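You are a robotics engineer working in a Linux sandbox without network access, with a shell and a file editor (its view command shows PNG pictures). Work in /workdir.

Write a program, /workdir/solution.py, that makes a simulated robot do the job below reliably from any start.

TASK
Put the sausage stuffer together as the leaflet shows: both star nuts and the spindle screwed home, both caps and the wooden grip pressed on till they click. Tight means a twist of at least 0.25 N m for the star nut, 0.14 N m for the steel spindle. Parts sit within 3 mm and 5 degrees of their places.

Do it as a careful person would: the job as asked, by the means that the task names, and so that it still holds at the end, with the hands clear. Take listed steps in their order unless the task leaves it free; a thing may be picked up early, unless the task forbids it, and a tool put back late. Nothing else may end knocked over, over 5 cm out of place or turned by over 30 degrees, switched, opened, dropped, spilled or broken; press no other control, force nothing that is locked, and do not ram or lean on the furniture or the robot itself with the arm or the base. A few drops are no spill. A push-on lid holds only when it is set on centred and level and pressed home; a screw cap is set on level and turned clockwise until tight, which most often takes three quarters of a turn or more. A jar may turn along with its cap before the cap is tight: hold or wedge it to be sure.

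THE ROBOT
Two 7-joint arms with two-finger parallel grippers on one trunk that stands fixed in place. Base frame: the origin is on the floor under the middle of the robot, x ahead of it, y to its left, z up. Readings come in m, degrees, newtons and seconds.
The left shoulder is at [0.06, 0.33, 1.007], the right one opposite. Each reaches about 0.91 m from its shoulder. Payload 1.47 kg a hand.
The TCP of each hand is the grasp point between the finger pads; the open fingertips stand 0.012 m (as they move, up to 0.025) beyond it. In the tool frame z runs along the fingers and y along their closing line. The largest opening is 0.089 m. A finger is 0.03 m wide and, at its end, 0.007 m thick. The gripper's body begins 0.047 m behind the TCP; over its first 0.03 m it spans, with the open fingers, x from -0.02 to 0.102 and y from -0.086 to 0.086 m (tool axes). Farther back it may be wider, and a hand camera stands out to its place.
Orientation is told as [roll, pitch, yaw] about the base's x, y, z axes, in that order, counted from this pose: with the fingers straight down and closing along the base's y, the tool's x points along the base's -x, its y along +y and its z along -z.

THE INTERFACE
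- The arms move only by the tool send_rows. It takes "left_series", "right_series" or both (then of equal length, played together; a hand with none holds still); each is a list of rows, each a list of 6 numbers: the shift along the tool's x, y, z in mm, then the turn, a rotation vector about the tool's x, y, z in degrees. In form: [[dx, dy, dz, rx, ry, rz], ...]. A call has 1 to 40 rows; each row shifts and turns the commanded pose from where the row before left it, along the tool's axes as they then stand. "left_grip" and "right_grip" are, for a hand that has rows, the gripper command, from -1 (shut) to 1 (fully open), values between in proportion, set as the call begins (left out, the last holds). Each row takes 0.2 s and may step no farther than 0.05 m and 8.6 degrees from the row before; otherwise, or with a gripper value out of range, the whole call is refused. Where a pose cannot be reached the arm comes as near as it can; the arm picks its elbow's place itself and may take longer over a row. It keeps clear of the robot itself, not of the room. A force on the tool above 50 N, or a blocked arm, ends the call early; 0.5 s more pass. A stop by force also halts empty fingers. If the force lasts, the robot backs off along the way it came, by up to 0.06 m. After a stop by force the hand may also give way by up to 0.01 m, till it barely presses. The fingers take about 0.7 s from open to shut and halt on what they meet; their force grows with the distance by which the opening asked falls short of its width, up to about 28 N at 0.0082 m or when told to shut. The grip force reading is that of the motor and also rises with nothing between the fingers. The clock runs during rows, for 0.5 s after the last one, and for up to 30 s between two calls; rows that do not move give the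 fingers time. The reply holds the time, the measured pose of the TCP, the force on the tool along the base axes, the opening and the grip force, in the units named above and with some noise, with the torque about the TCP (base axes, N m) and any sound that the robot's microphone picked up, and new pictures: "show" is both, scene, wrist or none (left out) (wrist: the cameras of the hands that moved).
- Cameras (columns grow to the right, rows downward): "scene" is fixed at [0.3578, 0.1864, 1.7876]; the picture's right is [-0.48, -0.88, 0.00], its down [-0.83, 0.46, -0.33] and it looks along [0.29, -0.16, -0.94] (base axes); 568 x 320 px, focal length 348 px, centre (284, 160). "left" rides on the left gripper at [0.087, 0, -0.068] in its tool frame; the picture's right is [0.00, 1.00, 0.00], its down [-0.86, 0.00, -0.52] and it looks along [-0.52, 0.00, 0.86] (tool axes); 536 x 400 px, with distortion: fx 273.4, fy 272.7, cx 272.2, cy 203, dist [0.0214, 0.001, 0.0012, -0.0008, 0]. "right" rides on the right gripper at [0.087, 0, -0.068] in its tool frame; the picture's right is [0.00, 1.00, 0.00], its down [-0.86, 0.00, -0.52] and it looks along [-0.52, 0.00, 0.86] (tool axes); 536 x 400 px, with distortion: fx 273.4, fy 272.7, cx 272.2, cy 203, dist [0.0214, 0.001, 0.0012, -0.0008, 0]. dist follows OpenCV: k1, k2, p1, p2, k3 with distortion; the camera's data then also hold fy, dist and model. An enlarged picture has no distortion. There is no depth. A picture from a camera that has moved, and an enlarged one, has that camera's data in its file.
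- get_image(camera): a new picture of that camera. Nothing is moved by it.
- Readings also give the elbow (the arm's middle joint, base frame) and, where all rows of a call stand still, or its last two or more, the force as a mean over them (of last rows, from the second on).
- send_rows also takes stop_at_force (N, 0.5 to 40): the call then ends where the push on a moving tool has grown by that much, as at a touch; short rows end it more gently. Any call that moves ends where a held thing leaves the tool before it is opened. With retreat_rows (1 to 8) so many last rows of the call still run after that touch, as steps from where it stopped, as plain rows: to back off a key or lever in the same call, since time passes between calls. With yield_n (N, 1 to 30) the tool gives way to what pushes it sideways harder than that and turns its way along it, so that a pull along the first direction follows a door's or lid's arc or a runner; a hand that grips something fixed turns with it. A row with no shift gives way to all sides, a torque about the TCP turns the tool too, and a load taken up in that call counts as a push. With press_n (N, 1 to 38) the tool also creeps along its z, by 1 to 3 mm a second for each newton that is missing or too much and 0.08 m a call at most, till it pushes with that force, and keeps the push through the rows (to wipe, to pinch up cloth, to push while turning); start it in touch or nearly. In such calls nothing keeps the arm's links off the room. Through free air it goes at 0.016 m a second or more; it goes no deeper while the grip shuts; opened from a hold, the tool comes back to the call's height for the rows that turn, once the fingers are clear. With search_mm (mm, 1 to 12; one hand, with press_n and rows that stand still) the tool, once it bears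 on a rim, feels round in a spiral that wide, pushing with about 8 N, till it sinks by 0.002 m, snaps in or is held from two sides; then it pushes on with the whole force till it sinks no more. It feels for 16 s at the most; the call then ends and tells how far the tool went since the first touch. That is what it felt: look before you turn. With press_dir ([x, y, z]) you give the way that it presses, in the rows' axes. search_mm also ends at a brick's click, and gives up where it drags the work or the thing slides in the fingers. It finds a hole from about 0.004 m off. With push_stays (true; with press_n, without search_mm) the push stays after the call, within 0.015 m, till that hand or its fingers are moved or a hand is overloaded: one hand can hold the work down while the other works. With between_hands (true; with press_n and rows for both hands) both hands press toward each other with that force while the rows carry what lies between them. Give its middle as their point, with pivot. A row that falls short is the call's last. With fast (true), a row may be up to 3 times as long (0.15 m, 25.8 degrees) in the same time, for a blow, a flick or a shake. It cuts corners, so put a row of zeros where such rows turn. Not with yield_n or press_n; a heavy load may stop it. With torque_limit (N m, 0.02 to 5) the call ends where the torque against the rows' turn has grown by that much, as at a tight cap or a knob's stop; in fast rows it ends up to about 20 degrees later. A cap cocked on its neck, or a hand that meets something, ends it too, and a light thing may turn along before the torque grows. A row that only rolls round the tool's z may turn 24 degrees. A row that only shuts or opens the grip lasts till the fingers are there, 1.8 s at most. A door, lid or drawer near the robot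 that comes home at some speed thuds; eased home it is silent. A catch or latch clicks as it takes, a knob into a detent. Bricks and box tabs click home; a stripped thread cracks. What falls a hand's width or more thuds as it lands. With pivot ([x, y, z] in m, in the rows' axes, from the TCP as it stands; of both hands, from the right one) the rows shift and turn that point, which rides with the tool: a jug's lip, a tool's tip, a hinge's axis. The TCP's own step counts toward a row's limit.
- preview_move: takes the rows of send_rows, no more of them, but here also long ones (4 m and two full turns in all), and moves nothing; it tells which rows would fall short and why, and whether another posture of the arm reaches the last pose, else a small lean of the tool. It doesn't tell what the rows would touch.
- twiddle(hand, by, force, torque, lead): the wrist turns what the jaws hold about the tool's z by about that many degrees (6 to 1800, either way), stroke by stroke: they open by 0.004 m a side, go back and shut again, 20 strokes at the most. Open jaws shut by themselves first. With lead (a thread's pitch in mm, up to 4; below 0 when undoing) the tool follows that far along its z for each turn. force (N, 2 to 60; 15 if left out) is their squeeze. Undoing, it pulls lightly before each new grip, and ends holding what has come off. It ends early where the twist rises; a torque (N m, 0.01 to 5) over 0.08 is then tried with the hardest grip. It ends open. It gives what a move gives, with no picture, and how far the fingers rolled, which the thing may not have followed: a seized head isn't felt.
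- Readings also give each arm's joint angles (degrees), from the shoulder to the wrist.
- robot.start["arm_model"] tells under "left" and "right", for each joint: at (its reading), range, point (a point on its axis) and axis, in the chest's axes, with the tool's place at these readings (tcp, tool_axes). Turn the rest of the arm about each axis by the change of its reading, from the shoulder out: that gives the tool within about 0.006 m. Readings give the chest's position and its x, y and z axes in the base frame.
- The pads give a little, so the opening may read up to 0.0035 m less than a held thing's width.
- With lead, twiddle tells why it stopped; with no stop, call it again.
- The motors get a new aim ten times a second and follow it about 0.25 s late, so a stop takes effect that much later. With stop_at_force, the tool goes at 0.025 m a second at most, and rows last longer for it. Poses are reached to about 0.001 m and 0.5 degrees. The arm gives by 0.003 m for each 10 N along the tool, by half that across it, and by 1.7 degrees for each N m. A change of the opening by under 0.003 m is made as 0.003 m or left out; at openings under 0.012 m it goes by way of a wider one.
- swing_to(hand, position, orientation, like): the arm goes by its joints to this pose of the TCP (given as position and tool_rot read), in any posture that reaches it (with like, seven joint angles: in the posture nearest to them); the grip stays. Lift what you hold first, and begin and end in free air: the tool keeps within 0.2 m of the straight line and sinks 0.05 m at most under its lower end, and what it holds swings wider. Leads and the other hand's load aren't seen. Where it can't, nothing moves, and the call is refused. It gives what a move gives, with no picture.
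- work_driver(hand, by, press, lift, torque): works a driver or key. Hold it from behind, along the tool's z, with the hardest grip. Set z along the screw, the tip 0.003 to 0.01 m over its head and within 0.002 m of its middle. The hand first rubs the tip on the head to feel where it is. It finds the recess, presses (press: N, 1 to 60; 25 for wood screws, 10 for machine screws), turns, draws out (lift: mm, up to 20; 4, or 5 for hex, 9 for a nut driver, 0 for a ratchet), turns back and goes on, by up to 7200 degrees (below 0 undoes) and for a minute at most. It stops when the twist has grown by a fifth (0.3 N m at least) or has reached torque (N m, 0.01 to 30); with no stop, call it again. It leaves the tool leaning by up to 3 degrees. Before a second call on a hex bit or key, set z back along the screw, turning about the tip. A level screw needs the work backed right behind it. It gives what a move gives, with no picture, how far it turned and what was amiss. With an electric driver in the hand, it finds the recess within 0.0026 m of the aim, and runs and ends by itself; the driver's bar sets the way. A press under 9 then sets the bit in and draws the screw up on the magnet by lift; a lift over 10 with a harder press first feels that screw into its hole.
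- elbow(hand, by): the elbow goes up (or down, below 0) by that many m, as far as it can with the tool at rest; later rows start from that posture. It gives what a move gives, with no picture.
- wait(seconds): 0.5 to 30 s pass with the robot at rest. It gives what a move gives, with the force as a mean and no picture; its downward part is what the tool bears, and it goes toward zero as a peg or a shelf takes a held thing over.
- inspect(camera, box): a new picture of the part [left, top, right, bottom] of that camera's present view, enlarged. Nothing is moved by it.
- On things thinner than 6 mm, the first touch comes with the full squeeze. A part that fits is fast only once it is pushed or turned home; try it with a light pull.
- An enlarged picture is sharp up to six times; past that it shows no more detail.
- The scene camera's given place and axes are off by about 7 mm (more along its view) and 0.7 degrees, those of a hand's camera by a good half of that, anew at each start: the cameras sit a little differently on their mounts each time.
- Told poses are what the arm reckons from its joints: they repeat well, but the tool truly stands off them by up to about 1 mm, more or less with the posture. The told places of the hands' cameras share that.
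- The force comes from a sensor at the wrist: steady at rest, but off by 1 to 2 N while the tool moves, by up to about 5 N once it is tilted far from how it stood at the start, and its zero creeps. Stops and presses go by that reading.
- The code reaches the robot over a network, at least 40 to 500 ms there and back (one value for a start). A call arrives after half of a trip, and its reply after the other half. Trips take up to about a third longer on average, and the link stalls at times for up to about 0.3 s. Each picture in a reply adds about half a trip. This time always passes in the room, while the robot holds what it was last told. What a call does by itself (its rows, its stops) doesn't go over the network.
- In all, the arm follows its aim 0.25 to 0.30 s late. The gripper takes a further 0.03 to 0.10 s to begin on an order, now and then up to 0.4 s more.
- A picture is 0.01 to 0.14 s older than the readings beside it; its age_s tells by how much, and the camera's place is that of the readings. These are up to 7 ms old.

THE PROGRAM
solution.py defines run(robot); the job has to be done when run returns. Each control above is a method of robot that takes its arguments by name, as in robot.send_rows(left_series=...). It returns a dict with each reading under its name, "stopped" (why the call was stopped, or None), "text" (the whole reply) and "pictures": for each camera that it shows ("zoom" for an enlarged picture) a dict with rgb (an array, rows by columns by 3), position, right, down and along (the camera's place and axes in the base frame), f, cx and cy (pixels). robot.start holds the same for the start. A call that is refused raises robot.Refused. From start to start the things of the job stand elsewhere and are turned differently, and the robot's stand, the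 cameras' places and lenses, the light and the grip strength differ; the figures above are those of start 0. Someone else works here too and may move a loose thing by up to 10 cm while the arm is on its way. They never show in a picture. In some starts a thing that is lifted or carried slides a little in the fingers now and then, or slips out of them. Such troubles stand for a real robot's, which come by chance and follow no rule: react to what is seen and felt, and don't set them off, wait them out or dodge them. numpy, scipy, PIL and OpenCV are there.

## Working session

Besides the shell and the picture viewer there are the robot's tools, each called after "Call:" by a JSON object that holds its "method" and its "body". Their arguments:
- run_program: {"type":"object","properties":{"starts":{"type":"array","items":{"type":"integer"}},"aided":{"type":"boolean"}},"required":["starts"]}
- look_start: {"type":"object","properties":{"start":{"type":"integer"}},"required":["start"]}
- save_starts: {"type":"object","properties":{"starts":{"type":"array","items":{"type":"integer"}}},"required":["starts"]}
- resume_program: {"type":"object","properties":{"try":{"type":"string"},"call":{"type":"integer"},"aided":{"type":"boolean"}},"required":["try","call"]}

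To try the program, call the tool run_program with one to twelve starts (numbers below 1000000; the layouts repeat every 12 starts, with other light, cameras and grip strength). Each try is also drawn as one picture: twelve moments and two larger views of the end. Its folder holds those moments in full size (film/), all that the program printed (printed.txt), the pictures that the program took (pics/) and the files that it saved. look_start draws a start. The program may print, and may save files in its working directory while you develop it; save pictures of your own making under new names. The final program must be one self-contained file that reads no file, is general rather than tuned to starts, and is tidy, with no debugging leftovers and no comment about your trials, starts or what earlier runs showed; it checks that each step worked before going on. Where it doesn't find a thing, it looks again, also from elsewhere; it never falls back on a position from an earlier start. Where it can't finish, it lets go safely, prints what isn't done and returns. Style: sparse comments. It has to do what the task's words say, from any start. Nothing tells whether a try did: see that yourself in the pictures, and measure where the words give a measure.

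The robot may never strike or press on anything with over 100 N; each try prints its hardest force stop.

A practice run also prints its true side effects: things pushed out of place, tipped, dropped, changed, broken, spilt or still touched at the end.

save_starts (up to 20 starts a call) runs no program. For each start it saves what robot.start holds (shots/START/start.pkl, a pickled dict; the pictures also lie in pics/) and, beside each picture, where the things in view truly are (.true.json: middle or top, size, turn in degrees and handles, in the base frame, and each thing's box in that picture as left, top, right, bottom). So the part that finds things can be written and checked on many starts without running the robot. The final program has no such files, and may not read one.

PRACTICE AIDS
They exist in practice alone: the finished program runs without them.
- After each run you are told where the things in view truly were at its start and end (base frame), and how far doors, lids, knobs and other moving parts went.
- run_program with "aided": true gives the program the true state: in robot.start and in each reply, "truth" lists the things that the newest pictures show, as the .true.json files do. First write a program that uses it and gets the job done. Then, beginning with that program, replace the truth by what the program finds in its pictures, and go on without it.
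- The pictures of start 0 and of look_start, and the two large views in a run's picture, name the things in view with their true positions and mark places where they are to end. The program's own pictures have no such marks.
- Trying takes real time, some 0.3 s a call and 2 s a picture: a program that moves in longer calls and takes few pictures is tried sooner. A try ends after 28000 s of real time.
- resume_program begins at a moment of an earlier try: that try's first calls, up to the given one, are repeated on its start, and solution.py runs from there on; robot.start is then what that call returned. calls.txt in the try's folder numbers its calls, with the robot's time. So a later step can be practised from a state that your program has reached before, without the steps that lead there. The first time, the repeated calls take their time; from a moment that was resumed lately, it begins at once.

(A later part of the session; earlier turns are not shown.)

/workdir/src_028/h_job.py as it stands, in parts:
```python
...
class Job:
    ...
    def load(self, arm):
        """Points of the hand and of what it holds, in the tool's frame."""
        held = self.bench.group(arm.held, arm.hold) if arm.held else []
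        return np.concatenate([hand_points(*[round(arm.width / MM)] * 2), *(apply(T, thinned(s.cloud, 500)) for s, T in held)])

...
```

Call:
{"method": "run_program", "body": {"starts": [246,247,248,249,250,251]}}

```text
start 246: the program ran to its end; ended at 1870 s after 918 calls; force stops 0; side effects: none; picture: runs/044_start246/film.png
truly, at the start (base frame, m): stuffer base middle [0.659, 0.096, 0.805], turned 9.0 degrees; filled canister middle [0.682, 0.399, 0.778], turned -88.0 degrees; white nozzle middle [0.713, 0.511, 0.74], turned 138.0 degrees; white piston middle [0.553, 0.277, 0.746], turned 71.0 degrees; green crossbar middle [0.655, -0.145, 0.744], turned -90.0 degrees; spacer tube middle [0.73, -0.105, 0.793], turned -90.0 degrees; spacer tube middle [0.73, -0.175, 0.793], turned -90.0 degrees; black handwheel middle [0.582, 0.496, 0.741], turned -88.0 degrees; star nut middle [0.828, -0.058, 0.73], turned 142.0 degrees; star nut middle [0.535, -0.128, 0.73], turned -151.0 degrees; yellow vent cap middle [0.804, -0.31, 0.733], turned -88.0 degrees; steel spindle middle [0.551, -0.307, 0.738], turned 135.0 degrees; red wheel cap middle [0.695, -0.158, 0.737], turned 97.0 degrees; wooden grip middle [0.754, -0.251, 0.748], turned 103.0 degrees; canister board middle [0.645, 0.398, 0.728], turned -88.0 degrees; press parts board middle [0.66, -0.185, 0.739], turned -90.0 degrees
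truly, at the end (base frame, m): stuffer base middle [0.659, 0.096, 0.805], turned 9.0 degrees; filled canister middle [0.657, 0.107, 0.786], turned 10.0 degrees; white nozzle middle [0.674, 0.004, 0.763], turned 10.0 degrees; white piston middle [0.659, 0.096, 0.824], turned 10.0 degrees; green crossbar middle [0.659, 0.095, 0.882], turned 9.0 degrees; spacer tube middle [0.58, 0.083, 0.801], turned -90.0 degrees; spacer tube middle [0.738, 0.109, 0.801], turned 16.0 degrees; black handwheel middle [0.659, 0.095, 0.925], turned -179.0 degrees; star nut middle [0.738, 0.109, 0.89], turned 119.0 degrees; star nut middle [0.58, 0.083, 0.89], turned 162.0 degrees; red wheel cap middle [0.659, 0.095, 0.933], turned 79.0 degrees; wooden grip middle [0.62, 0.095, 0.944], turned 155.0 degrees
The stuffer is put together.

start 247: the program ran to its end; ended at 4044 s after 1835 calls; force stops 0; side effects: none; picture: runs/044_start247/film.png
truly, at the start (base frame, m): stuffer base middle [0.738, 0.11, 0.805], turned -105.0 degrees; filled canister middle [0.692, 0.411, 0.778], turned -88.0 degrees; white nozzle middle [0.766, 0.508, 0.738], turned 68.0 degrees; white piston middle [0.563, 0.294, 0.746], turned -167.0 degrees; green crossbar middle [0.652, -0.132, 0.744], turned 86.0 degrees; spacer tube middle [0.73, -0.105, 0.793], turned -90.0 degrees; spacer tube middle [0.73, -0.175, 0.793], turned -90.0 degrees; black handwheel middle [0.592, 0.509, 0.741], turned -88.0 degrees; star nut middle [0.729, -0.051, 0.738], turned 84.0 degrees; star nut middle [0.546, -0.102, 0.738], turned -55.0 degrees; yellow vent cap middle [0.693, -0.262, 0.741], turned -19.0 degrees; steel spindle middle [0.632, -0.293, 0.741], turned -94.0 degrees; red wheel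 cap middle [0.527, -0.042, 0.731], turned -89.0 degrees; wooden grip middle [0.561, -0.29, 0.748], turned -106.0 degrees; press parts board middle [0.66, -0.185, 0.739], turned -90.0 degrees; canister board middle [0.655, 0.41, 0.728], turned -88.0 degrees
truly, at the end (base frame, m): 
Looking again: the vent cap slipped out of the fingers
Looking again: the vent cap slid in the fingers
Looking again: the vent cap slipped out of the fingers
Looking again: the tube slipped out of the fingers
Looking again: the red cap slipped out of the fingers
Looking again: no hand reaches the red cap
Looking again: no hand reaches the red cap
Looking again: no hand reaches the red cap
Looking again: no hand reaches the red cap
Looking again: no hand reaches the red cap
Not fitted: red cap, wooden grip

start 248: the program ran to its end; ended at 2097 s after 1015 calls; force stops 0; side effects: none; picture: runs/044_start248/film.png
truly, at the start (base frame, m): stuffer base middle [0.688, 0.111, 0.805], turned -90.0 degrees; filled canister middle [0.697, 0.405, 0.778], turned -90.0 degrees; white nozzle middle [0.8, 0.451, 0.733], turned -173.0 degrees; white piston middle [0.553, 0.37, 0.746], turned 164.0 degrees; green crossbar middle [0.655, -0.145, 0.744], turned -90.0 degrees; spacer tube middle [0.73, -0.105, 0.793], turned -90.0 degrees; spacer tube middle [0.73, -0.175, 0.793], turned -90.0 degrees; black handwheel middle [0.6, 0.505, 0.741], turned -90.0 degrees; star nut middle [0.532, -0.074, 0.73], turned -72.0 degrees; star nut middle [0.591, -0.186, 0.738], turned -146.0 degrees; yellow vent cap middle [0.738, -0.299, 0.741], turned 66.0 degrees; steel spindle middle [0.664, -0.298, 0.741], turned 48.0 degrees; red wheel cap middle [0.548, -0.242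, 0.737], turned 10.0 degrees; wooden grip middle [0.808, -0.238, 0.74], turned -10.0 degrees; canister board middle [0.66, 0.405, 0.728], turned -90.0 degrees; press parts board middle [0.66, -0.185, 0.739], turned -90.0 degrees
truly, at the end (base frame, m): stuffer base middle [0.688, 0.11, 0.805], turned -90.0 degrees; filled canister middle [0.7, 0.111, 0.786], turned -90.0 degrees; white nozzle middle [0.596, 0.11, 0.763], turned -90.0 degrees; white piston middle [0.689, 0.111, 0.824], turned -89.0 degrees; green crossbar middle [0.689, 0.11, 0.882], turned -90.0 degrees; spacer tube middle [0.688, 0.191, 0.801], turned -107.0 degrees; spacer tube middle [0.688, 0.031, 0.801], turned -65.0 degrees; black handwheel middle [0.689, 0.11, 0.925], turned 150.0 degrees; star nut middle [0.688, 0.19, 0.89], turned -120.0 degrees; star nut middle [0.688, 0.03, 0.89], turned 94.0 degrees; yellow vent cap middle [0.689, 0.084, 0.833], turned -48.0 degrees; steel spindle middle [0.689, 0.11, 0.878], turned 150.0 degrees; red wheel cap middle [0.689, 0.11, 0.933], turned 84.0 degrees; wooden grip middle [0.654, 0.13, 0.944], turned 34.0 degrees
Looking again: the crossbar is not where it was
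The stuffer is put together.

start 249: the program ran to its end; ended at 1997 s after 1007 calls; force stops 0; side effects: none; picture: runs/044_start249/film.png
truly, at the start (base frame, m): stuffer base middle [0.715, 0.11, 0.805], turned -90.0 degrees; filled canister middle [0.696, 0.408, 0.778], turned -88.0 degrees; white nozzle middle [0.715, 0.514, 0.745], turned -88.0 degrees; white piston middle [0.571, 0.259, 0.746], turned 68.0 degrees; green crossbar middle [0.817, -0.018, 0.736], turned -88.0 degrees; spacer tube middle [0.731, -0.107, 0.793], turned -89.0 degrees; spacer tube middle [0.732, -0.177, 0.793], turned -89.0 degrees; black handwheel middle [0.595, 0.505, 0.741], turned -88.0 degrees; star nut middle [0.553, -0.025, 0.73], turned 67.0 degrees; star nut middle [0.563, -0.124, 0.738], turned 5.0 degrees; yellow vent cap middle [0.631, -0.3, 0.741], turned -61.0 degrees; steel spindle middle [0.717, -0.253, 0.741], turned 120.0 degrees; red wheel cap middle [0.671, -0.147, 0.737], turned 81.0 degrees; wooden grip middle [0.815, -0.308, 0.74], turned -3.0 degrees; press parts board middle [0.662, -0.188, 0.739], turned -89.0 degrees
truly, at the end (base frame, m): stuffer base middle [0.715, 0.11, 0.805], turned -90.0 degrees; filled canister middle [0.728, 0.11, 0.786], turned -90.0 degrees; white nozzle middle [0.623, 0.11, 0.763], turned -90.0 degrees; white piston middle [0.715, 0.11, 0.824], turned -90.0 degrees; green crossbar middle [0.714, 0.11, 0.882], turned -90.0 degrees; spacer tube middle [0.714, 0.03, 0.801], turned -107.0 degrees; spacer tube middle [0.715, 0.19, 0.801], turned -98.0 degrees; black handwheel middle [0.714, 0.109, 0.925], turned 174.0 degrees; star nut middle [0.715, 0.19, 0.89], turned 151.0 degrees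; star nut middle [0.714, 0.03, 0.89], turned -47.0 degrees; steel spindle middle [0.714, 0.11, 0.878], turned 85.0 degrees; red wheel cap middle [0.714, 0.11, 0.933], turned 71.0 degrees; wooden grip middle [0.675, 0.114, 0.944], turned -30.0 degrees
The stuffer is put together.

start 250: the program ran to its end; ended at 2019 s after 924 calls; force stops 0; side effects: none; picture: runs/044_start250/film.png
truly, at the start (base frame, m): stuffer base middle [0.687, 0.103, 0.805], turned -88.0 degrees; filled canister middle [0.687, 0.402, 0.778], turned -91.0 degrees; white nozzle middle [0.713, 0.506, 0.745], turned -91.0 degrees; white piston middle [0.617, 0.282, 0.746], turned 159.0 degrees; green crossbar middle [0.655, -0.145, 0.744], turned -90.0 degrees; spacer tube middle [0.73, -0.105, 0.793], turned -90.0 degrees; spacer tube middle [0.73, -0.175, 0.793], turned -90.0 degrees; black handwheel middle [0.593, 0.504, 0.741], turned -91.0 degrees; star nut middle [0.585, -0.12, 0.738], turned 168.0 degrees; star nut middle [0.709, -0.048, 0.738], turned -176.0 degrees; yellow vent cap middle [0.692, -0.242, 0.741], turned 149.0 degrees; steel spindle middle [0.555, -0.294, 0.738], turned 117.0 degrees; red wheel cap middle [0.547, -0.049, 0.737], turned -32.0 degrees; wooden grip middle [0.761, -0.26, 0.748], turned 133.0 degrees; canister board middle [0.65, 0.403, 0.728], turned -91.0 degrees
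truly, at the end (base frame, m): stuffer base middle [0.687, 0.103, 0.805], turned -88.0 degrees; filled canister middle [0.699, 0.104, 0.786], turned -87.0 degrees; white nozzle middle [0.595, 0.098, 0.763], turned -87.0 degrees; white piston middle [0.687, 0.103, 0.824], turned -87.0 degrees; green crossbar middle [0.687, 0.102, 0.882], turned -89.0 degrees; spacer tube middle [0.689, 0.023, 0.801], turned -93.0 degrees; spacer tube middle [0.685, 0.182, 0.801], turned -166.0 degrees; black handwheel middle [0.687, 0.102, 0.925], turned 152.0 degrees; star nut middle [0.685, 0.183, 0.89], turned -158.0 degrees; star nut middle [0.689, 0.023, 0.89], turned 151.0 degrees; red wheel cap middle [0.687, 0.102, 0.933], turned 4.0 degrees; wooden grip middle [0.652, 0.12, 0.944], turned 100.0 degrees
The stuffer is put together.

start 251: the program ran to its end; ended at 1848 s after 1000 calls; force stops 0; side effects: none; picture: runs/044_start251/film.png
truly, at the start (base frame, m): stuffer base middle [0.476, 0.501, 0.805], turned 62.0 degrees; filled canister middle [0.277, 0.708, 0.778], turned -45.0 degrees; white nozzle middle [0.216, 0.811, 0.74], turned -158.0 degrees; white piston middle [0.273, 0.544, 0.746], turned 88.0 degrees; green crossbar middle [0.658, 0.297, 0.744], turned 133.0 degrees; spacer tube middle [0.661, 0.371, 0.793], turned -45.0 degrees; spacer tube middle [0.711, 0.322, 0.793], turned -45.0 degrees; black handwheel middle [0.151, 0.641, 0.741], turned 63.0 degrees; star nut middle [0.692, 0.468, 0.73], turned 106.0 degrees; star nut middle [0.547, 0.232, 0.738], turned 148.0 degrees; yellow vent cap middle [0.645, 0.14, 0.741], turned 42.0 degrees; steel spindle middle [0.748, 0.173, 0.741], turned 16.0 degrees; red wheel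 cap middle [0.605, 0.252, 0.737], turned 126.0 degrees; wooden grip middle [0.665, 0.174, 0.748], turned -43.0 degrees; canister board middle [0.251, 0.682, 0.728], turned -45.0 degrees
truly, at the end (base frame, m): stuffer base middle [0.476, 0.501, 0.805], turned 62.0 degrees; filled canister middle [0.466, 0.505, 0.786], turned 62.0 degrees; white nozzle middle [0.558, 0.457, 0.763], turned 62.0 degrees; white piston middle [0.475, 0.5, 0.824], turned 62.0 degrees; green crossbar middle [0.476, 0.5, 0.882], turned -118.0 degrees; spacer tube middle [0.515, 0.571, 0.801], turned -80.0 degrees; spacer tube middle [0.438, 0.43, 0.801], turned 157.0 degrees; black handwheel middle [0.476, 0.5, 0.925], turned 77.0 degrees; star nut middle [0.438, 0.43, 0.89], turned 20.0 degrees; star nut middle [0.514, 0.571, 0.89], turned 78.0 degrees; yellow vent cap middle [0.488, 0.524, 0.833], turned -159.0 degrees; steel spindle middle [0.476, 0.5, 0.878], turned -13.0 degrees; red wheel cap middle [0.476, 0.5, 0.933], turned -73.0 degrees; wooden grip middle [0.485, 0.539, 0.944], turned 105.0 degrees
Looking again: the piston slipped out of the fingers
Looking again: the vent cap is not where it was
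Looking again: the tube slid in the fingers
The stuffer is put together.
```

View /workdir/runs/044_start247/film.png

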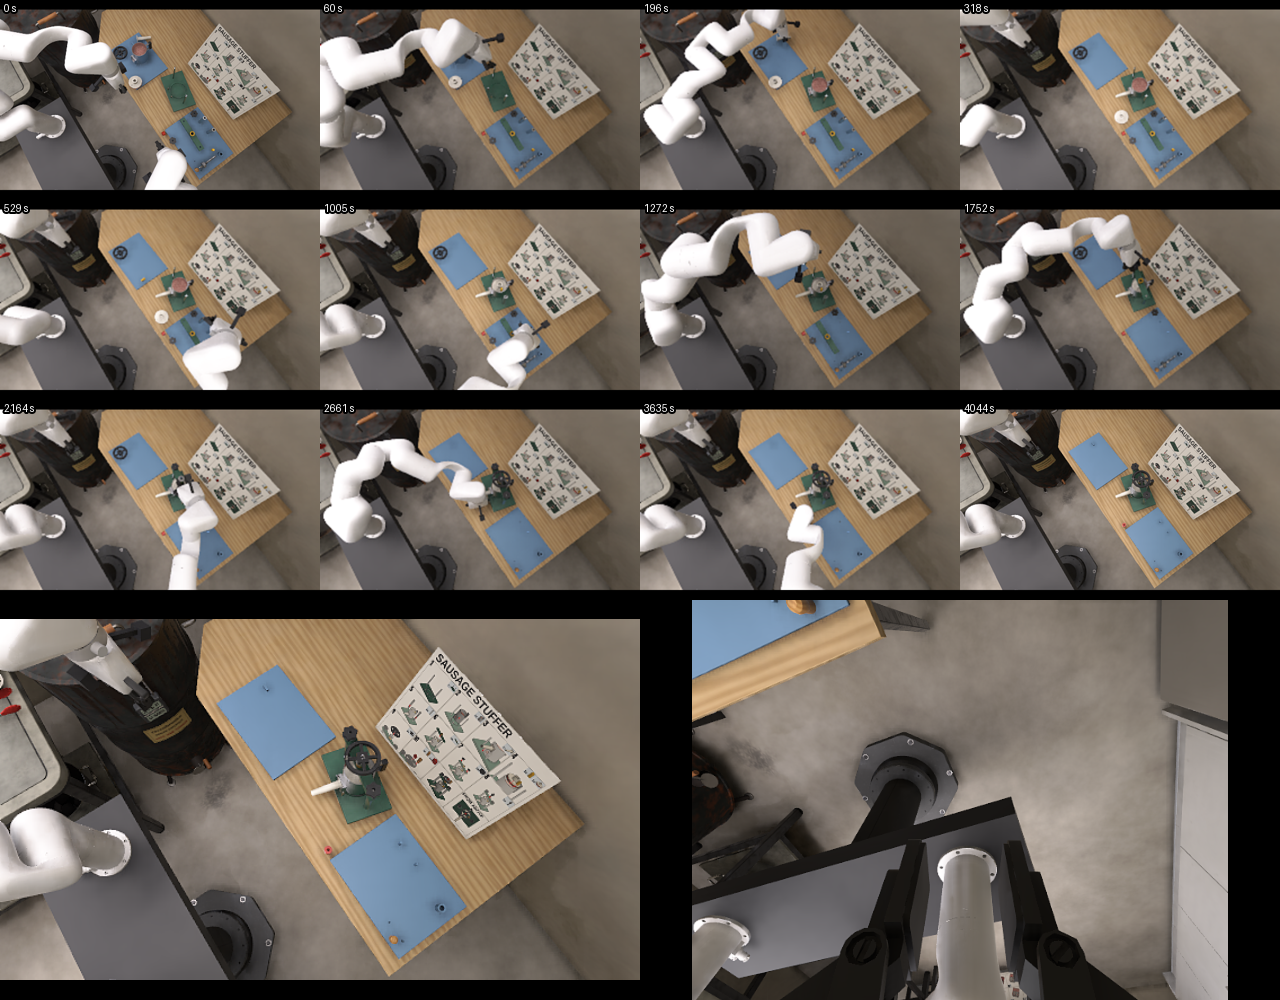

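```bash
cd /workdir
ls runs/044_start247/pics | grep png | sort -n | tr '\n' ' ' | sed 's/_zoom.png//g'; ls runs/044_start247/film; cat src/g_plan.py
```

```text
000_left.png 000_right.png 000_scene.png 009_scene.png 013 014 015 016 020 021 022 023 027 028 029 030 036 037 038 039 043 044 045 046 050 051 052 053 057 060 065 069 077 081 083 086 089 097 100 104 107 112 115 123 128 130 133 136 146 149 153 156 161 164 171 175 182 185 190 193 198 201 208 212 214 220 221 222 223 227 228 229 230 233 234 235 236 241 242 243 244 247 248 249 250 253 254 255 256 260 263 266 269 274 277 284 289 296 297 298 299 303 304 305 306 309 310 311 312 316 317 318 319 323 324 325 326 329 330 331 332 335 339 342 345 349 353 360 370 371 372 373 376 377 378 379 382 383 384 385 392 393 394 395 398 399 400 401 404 405 406 407 411 414 417 420 427 430 437 440 442 445 447 459 462 467 470 478 481 488 491 493 496 498 505 509 513 516 520 523 530 534 536 539 541 551 554 557 561 567 570 577 586 587 588 589 592 593 594 595 598 599 600 601 605 606 607 608 611 612 613 614 617 618 619 620 625 628 632 635 642 646 654 657 661 664 671 676 678 681 683 694 697 701 704 711 714 721 724 726 729 731 738 754 760 763 767 770 776 782 789 792 794 797 799 810 813 909 912 915 918 925 928 935 938 940 943 945 959 962 1050 1053 1057 1060 1064 1067 1074 1077 1079 1082 1084 1095 1098 1204 1207 1210 1213 1217 1220 1227 1230 1232 1235 1237 1244 1247 1250 1253 1258 1261 1269 1277 1278 1279 1280 1283 1284 1285 1286 1289 1290 1291 1292 1296 1297 1298 1299 1302 1303 1304 1305 1308 1309 1310 1311 1314 1317 1321 1324 1332 1336 1342 1345 1351 1354 1361 1364 1370 1373 1378 1381 1388 1391 1397 1400 1404 1405 1406 1407 1410 1411 1412 1413 1416 1417 1418 1419 1423 1424 1425 1426 1429 1430 1431 1432 1435 1436 1437 1438 1441 1444 1450 1453 1460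 1463 1469 1472 1476 1479 1486 1489 1495 1498 1502 1505 1513 1516 1522 1525 1529 1530 1531 1532 1535 1536 1537 1538 1541 1542 1543 1544 1548 1549 1550 1551 1554 1555 1556 1557 1560 1561 1562 1563 1566 1569 1575 1578 1585 1588 1595 1600 1604 1607 1614 1617 1623 1626 1630 1633 1640 1643 1649 1652 1656 1657 1658 1659 1663 1664 1665 1666 1669 1670 1671 1672 1676 1677 1678 1679 1682 1683 1684 1685 1688 1689 1690 1691 1694 1697 1702 1705 1712 1715 1721 1726 1730 1733 1741 1744 1750 1753 1757 1760 1767 1770 1776 1779 1783 1784 1785 1786 1789 1790 1791 1792 1795 1796 1797 1798 1802 1803 1804 1805 1808 1809 1810 1811 1814 1815 1816 1817 1820 1825 1831 1834 1841 1844 1850 1853 1857 1860 1867 1870 1876 1879 1883 1886 1893 1896 1902 1905 00_0s.png
01_60s.png
02_196s.png
03_318s.png
04_529s.png
05_1005s.png
06_1272s.png
07_1752s.png
08_2164s.png
09_2661s.png
10_3635s.png
11_4044s.png

# ---------------------------------------------------------------- planning

Move = namedtuple("Move", "cost arm grasps grasp hold index", defaults=[np.inf] + [None] * 5)
Relay = namedtuple("Relay", "cost move stop", defaults=[np.inf, Move(), None])
# Clearance sideways (cells) and upward (mm), and what it costs to go without it.
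MARGINS = ((1, 0.7, np.inf), (2, 1.3, 1.5), (4, 1.9, 0.6), (8, 4, 0.3))
EASY = 7  # the cost up to which no better way is sought


def roll_of(T):
    """Which side of a lying part is down, in degrees about its own axis."""
    return heading(-T[2, :3]) if abs(T[2, 2]) < 0.7 else 0.0


class Planner:
    """Chooses grips and paths over the relief of all but the given parts."""

    def __init__(self, bench, *without):
        self.bench = bench
        self.heights = bench.heights(bench.others(*without), bench.fixed)
        self.layers = [cv2.dilate(self.heights, disc(cells)) + above * MM for cells, above, _ in MARGINS]
        self.arm_layer = cv2.dilate(self.heights, np.ones((101, 101))) + 0.085

    def sunk(self, layer, points):
        return (layer[self.bench.cells(points)] - points[..., 2]).max(-1)

    def clearing(self, points):
        """How far the points have to rise to be well clear of the relief."""
        return self.sunk(self.layers[-1], points)

    def headroom(self, arm, poses):
        """How far each tool pose has to rise for the hand to pass freely, and what it holds even if that slides."""
        need = self.clearing(apply(poses, hand_points(0, round(arm.width / MM)))) + 10 * MM
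        for shape, T in self.bench.group(arm.held, arm.hold) if arm.held else []:
            need = np.maximum(need, self.clearing(apply(poses @ T, thinned(shape.cloud, 500))) + 28 * MM)
        return need

    def beside(self, arm, T, distance, focus):
        """A tool pose so far or more to one side of this one, where the hand can stay low and sees the focus."""
        ways, screens = lattice([0, 180, 40, -40, 140, -140], [distance, distance + 0.035]), self.bench.others(arm.held)
        poses = np.array([shift(away * level(heading(T[:3, 1]) + bearing)) @ T for bearing, away in ways])
        lifts = np.maximum(self.headroom(arm, poses), 0)
        costs = 3 * np.maximum(lifts, 0.02) + norm((poses - arm.aim)[:, :2, 3]) + ways[:, 1] * (2 + (ways[:, 0] % 180 > 0))
        for i, (side, lift) in enumerate(zip(poses, lifts)):
            side, above = arm.drawn_in(lifted(side, lift)), lifted(side, max(lift, 0.1))
            seen = unscreened(focus, (side @ MOUNT)[:3, 3], screens + arm.screens(side))
            costs[i] += 2 * gap(arm.drawn_in(above), above)[0] - 0.4 * seen.mean()
        return poses[costs.argmin()]

    def awkwardness(self, poses):
        """What tool poses cost for their lean, for a camera that looks up from below, and for having failed before."""
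        costs = (angle(poses[:, :3, 2], -Z) / 45) ** 1.5 + np.maximum(angle(poses[:, :3, :3] @ MOUNT[:3, 3], Z) - 95, 0) / 4
        for snag in self.bench.snags:
            costs += 1.5 * np.exp(-np.square((poses - snag) / [0.7, 0.7, 0.7, 0.12]).sum((1, 2)))
        return costs

    def cost(self, arm, poses, hand, lift=0.0, roll=0):
        """What each tool pose costs in strain, awkwardness and lack of room; it must leave reach for a lift and a roll."""
        flat = np.reshape(poses, (-1, 4, 4))
        _, distinct, same = np.unique(flat.reshape(-1, 16).round(4) @ np.sqrt(np.arange(2, 18) + 0.3), True, True)
        flat, costs = flat[distinct], np.full(len(distinct), np.inf)
        near = (norm(flat[:, :3, 3] - WRIST[2] * flat[:, :3, 2] - arm.shoulder) < STRETCH - WRIST[0]) & (flat[:, 2, 2] < 0.1)
        for chunk in batches(np.flatnonzero(near), 120):
            chunk = chunk[self.sunk(self.layers[0], apply(flat[chunk], thinned(hand, 150))) < 0]
            strain, postures, forearms = arm.solve(flat[chunk])
            if lift:
                strain = np.maximum(strain, arm.solve(lifted(flat[chunk], lift))[0])
            good = np.isfinite(strain) & (self.sunk(self.arm_layer, forearms) < 0)
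            good &= np.degrees(postures[:, 6]) + roll < (155 if roll else 180)
            chunk, points = chunk[good], apply(flat[chunk[good]], hand)
            cells = np.ravel_multi_index(self.bench.cells(points), CELLS)
            costs[chunk] = strain[good] + self.awkwardness(flat[chunk]) + sum(
                np.where((layer.take(cells) > points[..., 2]).any(1), price, 0)
                for layer, (*_, price) in zip(self.layers, MARGINS))
        return costs[same].reshape(np.shape(poses)[:-2])

    @staticmethod
    def fits(cloud, grasps, tool):
        """Whether the open hand comes down round these points, and shuts, without meeting them."""
        shut, wide = grasps.span + 1.5, grasps.opening - 2
        for boxes, heights in ((hand_boxes(shut, wide), [0]), (hand_boxes(wide, wide + 4), np.arange(-1.4, 45, 4))):
            points = apply(inv(tool), np.concatenate([cloud - Z * height * MM for height in heights]))
            boxes = boxes + np.array([(-1.2, 1.2), (0, 0), (0, 0)]) * MM
            if any(((points > box[:, 0]) & (points < box[:, 1])).all(1).any() for box in boxes):
                return False
        return True

    def choose(self, arms, part, source, targets, entry, extra=0.0, stroke=0, anyhow=False):
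        """The cheapest way to bring a part from its pose to one of the targets, and there to turn it by a stroke."""
        cloud = np.concatenate([apply(T, shape.cloud) for shape, T in self.bench.group(part, source)])
        best = Move()
        for grasps, arm in product(part.grasps + (makeshifts(*part.stations) if anyhow else []), arms):
            hand, roll = hand_points(grasps.width, grasps.opening), turn(Z, roll_of(source) * grasps.round)
            tools = source @ roll @ grasps.poses
            picks = grasps.costs + np.where(np.abs(tools[:, 2, 1]) < 0.72, 4 * tools[:, 2, 1] ** 2, np.inf)
            picks[picks < best.cost] += self.cost(arm, tools[picks < best.cost], hand, 0.04)
            for some in batches(np.argsort(picks), 100):
                some = some[picks[some] < best.cost]
                if not len(some):
                    break
                holds = roll @ grasps.holds[some]
                places = np.max([self.cost(arm, (targets @ turn(Z, -spin))[:, None] @ holds, hand,
                                           entry + 0.015, stroke - spin)
                                 for spin in range(0, stroke + 1, 30)], 0)
                totals = places + np.reshape(extra, (-1, 1)) + picks[some]
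                for k in np.argsort(totals.min(0)):
                    if totals[:, k].min() < best.cost and self.fits(cloud, grasps, tools[some[k]]):
                        best = Move(totals[:, k].min(), arm, grasps, inv(source) @ tools[some[k]], holds[k],
                                    totals[:, k].argmin())
        return best

    def touch(self, arms, part):
        """The cheapest way to set the shut fingertips on a part's top."""
        tips = Grasps((0, 0, part.shape.dense[:, 2].max() / MM), 0, (0.1,), leans=range(0, 31, 5), offsets=(0,), room=0)
        costs = np.array([self.cost(arm, part.pose @ tips.poses, hand_points(0, 0), 0.02) for arm in arms])
        which, k = np.unravel_index(costs.argmin(), costs.shape)
        return Move(costs.min(), arms[which], tips, tips.poses[k]) if np.isfinite(costs.min()) else Move()

    def free_spots(self, arms, footprints):
        """A few level, empty places, each with the footprints that fit there: some handy for all arms, some for one."""
        bench = self.bench
        taken = self.heights > bench.floor + 2 * MM
        uneven = taken | (cv2.morphologyEx(self.heights, cv2.MORPH_GRADIENT, None) > 2 * MM)
        uneven.flat[(np.abs(apply(bench.back, bench.places)[:, :2] - [0.03, 0]) > [0.165, 0.445]).any(1)] = True
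        even, room = (CELL * cv2.distanceTransform(np.uint8(~mask), cv2.DIST_L2, 5) for mask in (uneven, taken))
        spots = raised(bench.places, bench.floor.ravel()).reshape(*CELLS, 3)[::10, ::10][even[::10, ::10] > 5 * MM]
        cells = bench.cells(spots[:, None, None] + footprints)
        fitting, room = even[cells].min(2) > 5 * MM, np.minimum(room[cells].min(2), 0.07)
        for handy_for in [arms, *([arm] for arm in arms)] * 2:
            reach = np.max([norm((spots - arm.shoulder)[:, :2]) for arm in handy_for], 0)
            best = np.argmin(np.abs(reach - 0.56) - (fitting * (0.1 + 2 * room)).mean(1) - fitting.any(1))
            if fitting[best].any():
                yield spots[best], np.flatnonzero(fitting[best])
            fitting[norm(spots - spots[best]) < 0.06] = False

    def stops(self, arms, part, T, tilt):
        """For each of a few free places: poses, turned all round, in which the part can be brought to lie there."""
        facet = 1 if all(grasps.round for grasps in part.grasps) else 360 / part.folds
        rest = turn(Y, tilt) @ turn(Z, -facet * round(roll_of(T) / facet))
        points = apply(rest, part.shape.cloud)
        foot = (points.min(0) + points.max(0) * [1, 1, 0]) / [2, 2, 1]
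        poses = np.array([turn(Z, yaw) @ shift(-foot) @ rest for yaw in range(0, 360, 30)])
        for spot, fitting in self.free_spots(arms, apply(poses, thinned(part.shape.cloud, 120))):
            yield shift(spot + mm(0, 0, 3) * (45 < tilt < 135 or part.shape.radius < 0.025)) @ poses[fitting]

    def parking(self, arm):
        """A pose nearby in which the held part can be set down as it sits in the fingers."""
        part, width = arm.held, round(arm.width / MM)
        stops = np.concatenate([[part.place], *(some for tilt in part.rests
                                                for some in self.stops([arm], part, arm.tool @ arm.hold, tilt))])
        tools = stops @ inv(arm.hold)
        costs = (self.cost(arm, tools, hand_points(width, arm.room / MM), 0.04)
                 + [np.dot(gap(T, arm.aim), [5, 0.02]) for T in tools])
        costs[0] = 20
        return stops[np.argmin(costs + np.abs(angle(stops[:, :3, 2], Z) - angle(part.seats[0, :3, 2], Z)) / 30)]

    def relay(self, arms, part, onward):
        """A good stopover for a part; `onward` prices the rest of the way."""
        best = Relay()
        for tilt in part.rests:
            for stops in self.stops(arms, part, part.pose, tilt):
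                if self.choose(arms, part, part.pose, stops, 0.02, anyhow=True).cost < best.cost:
                    rests = np.resize([onward(stop) for stop in (stops if tilt or part.folds else stops[:1])], len(stops))
                    move = self.choose(arms, part, part.pose, stops, 0.02, 2 * rests, anyhow=True)
                    best = min(best, Relay(move.cost - rests[move.index], move, stops[move.index]), key=first)
                    if best.cost < best.move.cost + EASY:
                        return best
        return best

    def profile(self, arm, stations, low):
        """A path through the stations that rises over what is in the way, and stays low or else high where it may."""
        path = np.array([arm.aim, *steps([arm.aim, *stations], 0.015, 5)])
        apart = norm(path[:, None, :2, 3] - path[:, :2, 3])
        if low:
            path[1:-1, 2, 3] = path[:, 2, 3].min()
        elif not arm.held:
            cruise = path[:, 2, 3] + TABLE + 0.16 - apply(path, hand_points(0, 0))[..., 2].min(1)
            ramps = (path[[0, -1], 2, 3] + 2 * np.maximum(apart[:, [0, -1]] - 0.02, 0)).min(1)
            path[:, 2, 3] = np.maximum(path[:, 2, 3], np.minimum(cruise, ramps))
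        for _ in range(3):
            reached = np.array([arm.drawn_in(T) for T in path])
            forearms = [arm.forearm(q) for q in arm.follow(arm.q, reached)] or arm.solve(reached)[2]
            sunk = np.maximum(self.headroom(arm, reached), self.sunk(self.arm_layer, np.array(forearms)))
            need = np.maximum(path[:, 2, 3], (path[:, 2, 3] + sunk - 1.5 * np.maximum(apart - 0.015, 0)).max(1))
            need[-1] = path[-1, 2, 3] + max(sunk[-1], 0)
            path[:, 2, 3] = np.minimum(np.maximum.accumulate(need), np.maximum.accumulate(need[::-1])[::-1])
        return np.array(steps([arm.aim, *map(arm.drawn_in, steps([arm.aim, *path], 0.025))]))

    def hazard(self, arm, path):
        """The length of a path, weighted by how far the held part would fall and whether it might miss the table."""
        if not arm.held:
            return 0.0
        points = apply(path @ arm.hold, thinned(arm.held.shape.cloud, 50))
        round_it = points.mean(1)[:, None] + 0.05 * level(np.arange(0, 360, 30))
        weights = (np.minimum(points[..., 2].min(1) - TABLE, 0.12)
                   + 0.4 * self.bench.barred[self.bench.cells(round_it)].mean(1))
        return norm(np.diff(path[:, :3, 3], axis=0)) @ (weights[1:] + 0.02)

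    def suits(self, arm, q, best, least):
        """Whether a posture will do instead of the best one: at ease, and with as much room to sink its forearm."""
        sunk, best_sunk = (self.sunk(self.arm_layer, arm.forearm(posture)) for posture in (q, best))
        return arm.at_ease(q, best, least) and (arm.held or not arm.wound_up(q)) and sunk < max(best_sunk + 0.01, -0.025)

    def route(self, arm, goal, choosy):
        """A path that the arm can follow to the goal, or to above it; if choosy, one that ends in a good posture."""
        (least,), (posture,), _ = arm.solve(goal)
        by_joints = [(arm.forward(arm.q + (posture - arm.q) * share)[0][:3, :3], share) for share in np.arange(1, 8) / 8]
        far = arm.held and norm((goal - arm.aim)[:2, 3]) > 0.12
        ways = [[goal]] + [[shift(0.1 * level(bearing)) @ goal, goal] for bearing in range(0, 360, 45) if far]
        for stages, low in product(([], by_joints), (True, False)[not arm.held:]):
            paths = [self.profile(arm, [pose(R, between(arm.aim, way[0], share)[:3, 3]) for R, share in stages] + way, low)
                     for way in ways]
            for path in sorted(paths, key=lambda path: self.hazard(arm, path))[:2] + paths[:bool(far)]:
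                postures = arm.follow(arm.q, path)
                if postures and (not choosy or self.suits(arm, postures[-1], posture, least)):
                    return list(path)
        return None
```

```bash
cd /workdir && cat > exp/sheet.py <<'EOF'
import sys,glob,cv2,numpy as np,os
d=glob.glob('/workdir/runs/%s*'%sys.argv[1])[0]; a,b=int(sys.argv[2]),int(sys.argv[3]); W=int(sys.argv[4]) if len(sys.argv)>4 else 220
ns=sorted(int(os.path.basename(f).split('_')[0]) for f in glob.glob(d+'/pics/*_zoom.png')); S=set(ns)
ns=[n for n in ns if a<=n<=b and (os.environ.get('ALL') or not(n+1 in S or n-1 in S))]
ims=[]
for n in ns:
    im=cv2.resize(cv2.imread(f'{d}/pics/{n:03d}_zoom.png'),(W,W*3//4),interpolation=cv2.INTER_AREA); cv2.putText(im,str(n),(3,14),0,.5,(0,255,255),1); ims.append(im)
c=1540//W
while len(ims)%c: ims.append(ims[0]*0)
cv2.imwrite('/workdir/v/a.png',np.vstack([np.hstack(ims[i:i+c]) for i in range(0,len(ims),c)]))
EOF
python3 exp/sheet.py 044_start247 1244 1530
```

```text
(no output)
```

View /workdir/v/a.png

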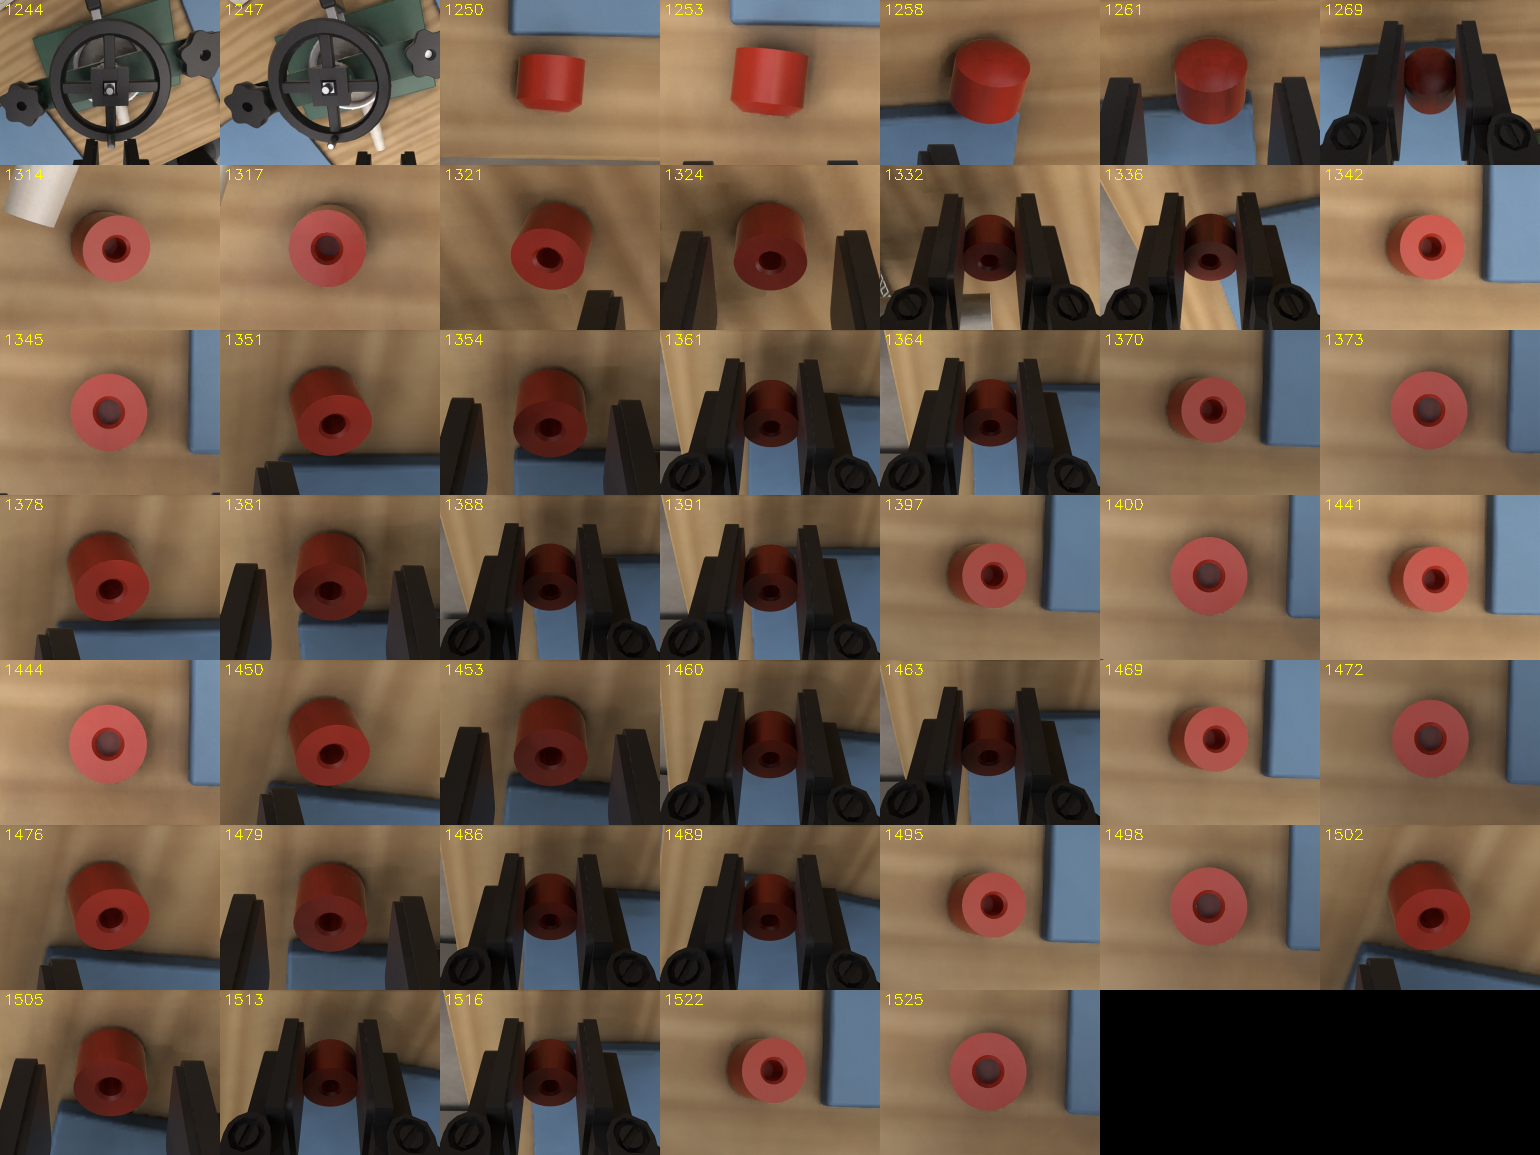

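```bash
cd /workdir && cat exp/mc.py; cat exp/dck.py; python3 - <<'EOF'
import json,numpy as np
for n in (1261,1269,1317,1324,1332,1336,1354,1361,1364,1388,1391):
    j=json.load(open(f'/workdir/runs/044_start247/pics/{n}_zoom.json')); print(n,{k:np.round(v,3).tolist() for k,v in j.items() if k in('position','along','right')} or j)
EOF
```

```text
"""mc.py from to : one part is moved or dropped somewhere; does the plan get it home?"""
ARGS=__import__('sys').argv[1:];__name__='x';exec(open('/workdir/exp/dry.py').read())
Job.screw=lambda j,p:None
def setup(seed):
    import os;rng=np.random.default_rng(seed);s=int(rng.integers(12));s=int(rng.choice(eval(os.environ["LAY"]))) if "LAY" in os.environ else s;job(s);i=int(rng.integers(1,14));i=int(os.environ.get("PART",i));p=J.parts[i];b=J.bench
    for q in J.parts[1:i]: q.parent,q.place=q.host,[s for s in q.seats if not any(o.parent and o.name==q.name and gap(o.place,s)[0]<.02 for o in J.parts)][0]
    drop=rng.random()<.6 and i!=1;pl=Planner(b,p);start=apply(p.pose,p.shape.middle)
    for k in range(200):
        if drop:
            p.upset=True;rests=p.tilts+p.tumbled*(rng.random()<.3);tilt=max(rests) if rng.random()<.6 else rng.choice(rests)
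            spot=start+(p.host.pose[:3,3]-start)*rng.random()+level(rng.random()*360)*rng.random()*(.15 if 60<tilt<120 else .06)
            T=turn(Z,rng.random()*360)@turn(Y,tilt)@turn(Z,rng.random()*360*all(g.round for g in p.grasps)*(tilt!=171)*(p.name!='star nut'))
            T=shift((spot-apply(T,p.shape.middle))*[1,1,0])@T
        else: T=shift(level(rng.random()*360)*rng.uniform(.06,.1))@p.pose
        if p.name=='spindle' and T[2,2]>.9: return None
        T=lifted(T,b.floor[b.cells(apply(T,p.shape.middle))]-apply(T,p.shape.cloud)[:,2].min());T=b.settled(p.shape,T,b.bed)
        pts=apply(T,p.shape.cloud);c=b.cells(pts)
        if not b.barred[c].any() and (pl.heights[c]<b.bed[c]+2*MM).all() and not (T[2,2]>.9 and T[2,2]<.999 and p.name in('tube','vent cap','wooden grip')): break
    else: return None
    p.place=T;LOG.clear();return s,p,drop
if ARGS and ARGS[0]!='lib':
  for seed in (range(int(ARGS[0]),int(ARGS[1])) if len(ARGS)==2 else map(int,ARGS[0].split(','))):
    r=setup(seed)
    if not r: continue
    s,p,drop=r;T=p.pose;t=time.time()
    try: J.fit(p)
    except Exception as e: note('!!!'+repr(e))
    print(seed,f'L{s}','drop' if drop else 'move',(apply(J.bench.back@T,p.shape.middle)*1e3).round(0),f'tilt {angle(T[:3,2],Z):.0f} to {heading((J.bench.back@T)[:3,2]):.0f}',*LOG,f'{time.time()-t:.0f}s',flush=True)
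"""dck.py run ck partindex : kinematic dry run of one part from a checkpoint"""
ARGS=__import__('sys').argv[1:];__name__='x';exec(open('/workdir/exp/dry.py').read())
f=glob.glob(f'runs/{ARGS[0]}*/ck{ARGS[1]}.pkl')[0];d=pickle.load(open(f,'rb'));job(int(f.split('start')[1].split('/')[0])%12)
J.bench=Bench(d['bench']['origin'],J.parts);vars(J.bench).update(d['bench'])
for p,(fitted,T),p.seat,p.upset,p.fast in zip(J.parts,d['places'],d['seat'],d['upset'],d['fast']): p.parent,p.place=p.host if fitted else None,T
wrap(Job,'insert',lambda old,j,a,*x:(note(f'q{np.degrees(a.q).round()} best {np.degrees(a.solve(a.aim)[1][0]).round()}'),old(j,a,*x)))
for i in ARGS[2:]: J.fit(J.parts[int(i)])
print(*LOG)
1261 {'position': [0.422, -0.033, 0.837], 'right': [0.101, 0.995, -0.002], 'along': [0.611, -0.064, -0.789]}
1269 {'position': [0.422, -0.033, 0.83], 'right': [0.094, 0.996, -0.002], 'along': [0.611, -0.059, -0.789]}
1317 {'position': [0.628, 0.099, 0.924], 'right': [0.021, -0.998, -0.063], 'along': [-0.165, 0.058, -0.985]}
1324 {'position': [0.557, 0.027, 0.843], 'right': [-0.907, 0.421, 0.0], 'along': [0.216, 0.466, -0.858]}
1332 {'position': [0.564, 0.024, 0.842], 'right': [-0.938, 0.347, -0.001], 'along': [0.179, 0.481, -0.858]}
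1336 {'position': [0.582, 0.084, 0.848], 'right': [0.967, -0.255, -0.005], 'along': [-0.136, -0.498, -0.856]}
1354 {'position': [0.557, 0.089, 0.843], 'right': [1.0, 0.017, -0.004], 'along': [0.006, -0.519, -0.855]}
1361 {'position': [0.555, 0.089, 0.842], 'right': [0.999, 0.038, -0.002], 'along': [0.018, -0.518, -0.855]}
1364 {'position': [0.558, 0.088, 0.85], 'right': [1.0, 0.003, 0.003], 'along': [0.004, -0.512, -0.859]}
1388 {'position': [0.562, 0.089, 0.841], 'right': [0.999, -0.038, 0.004], 'along': [-0.016, -0.522, -0.853]}
1391 {'position': [0.559, 0.089, 0.85], 'right': [1.0, -0.004, 0.01], 'along': [0.006, -0.515, -0.857]}
```

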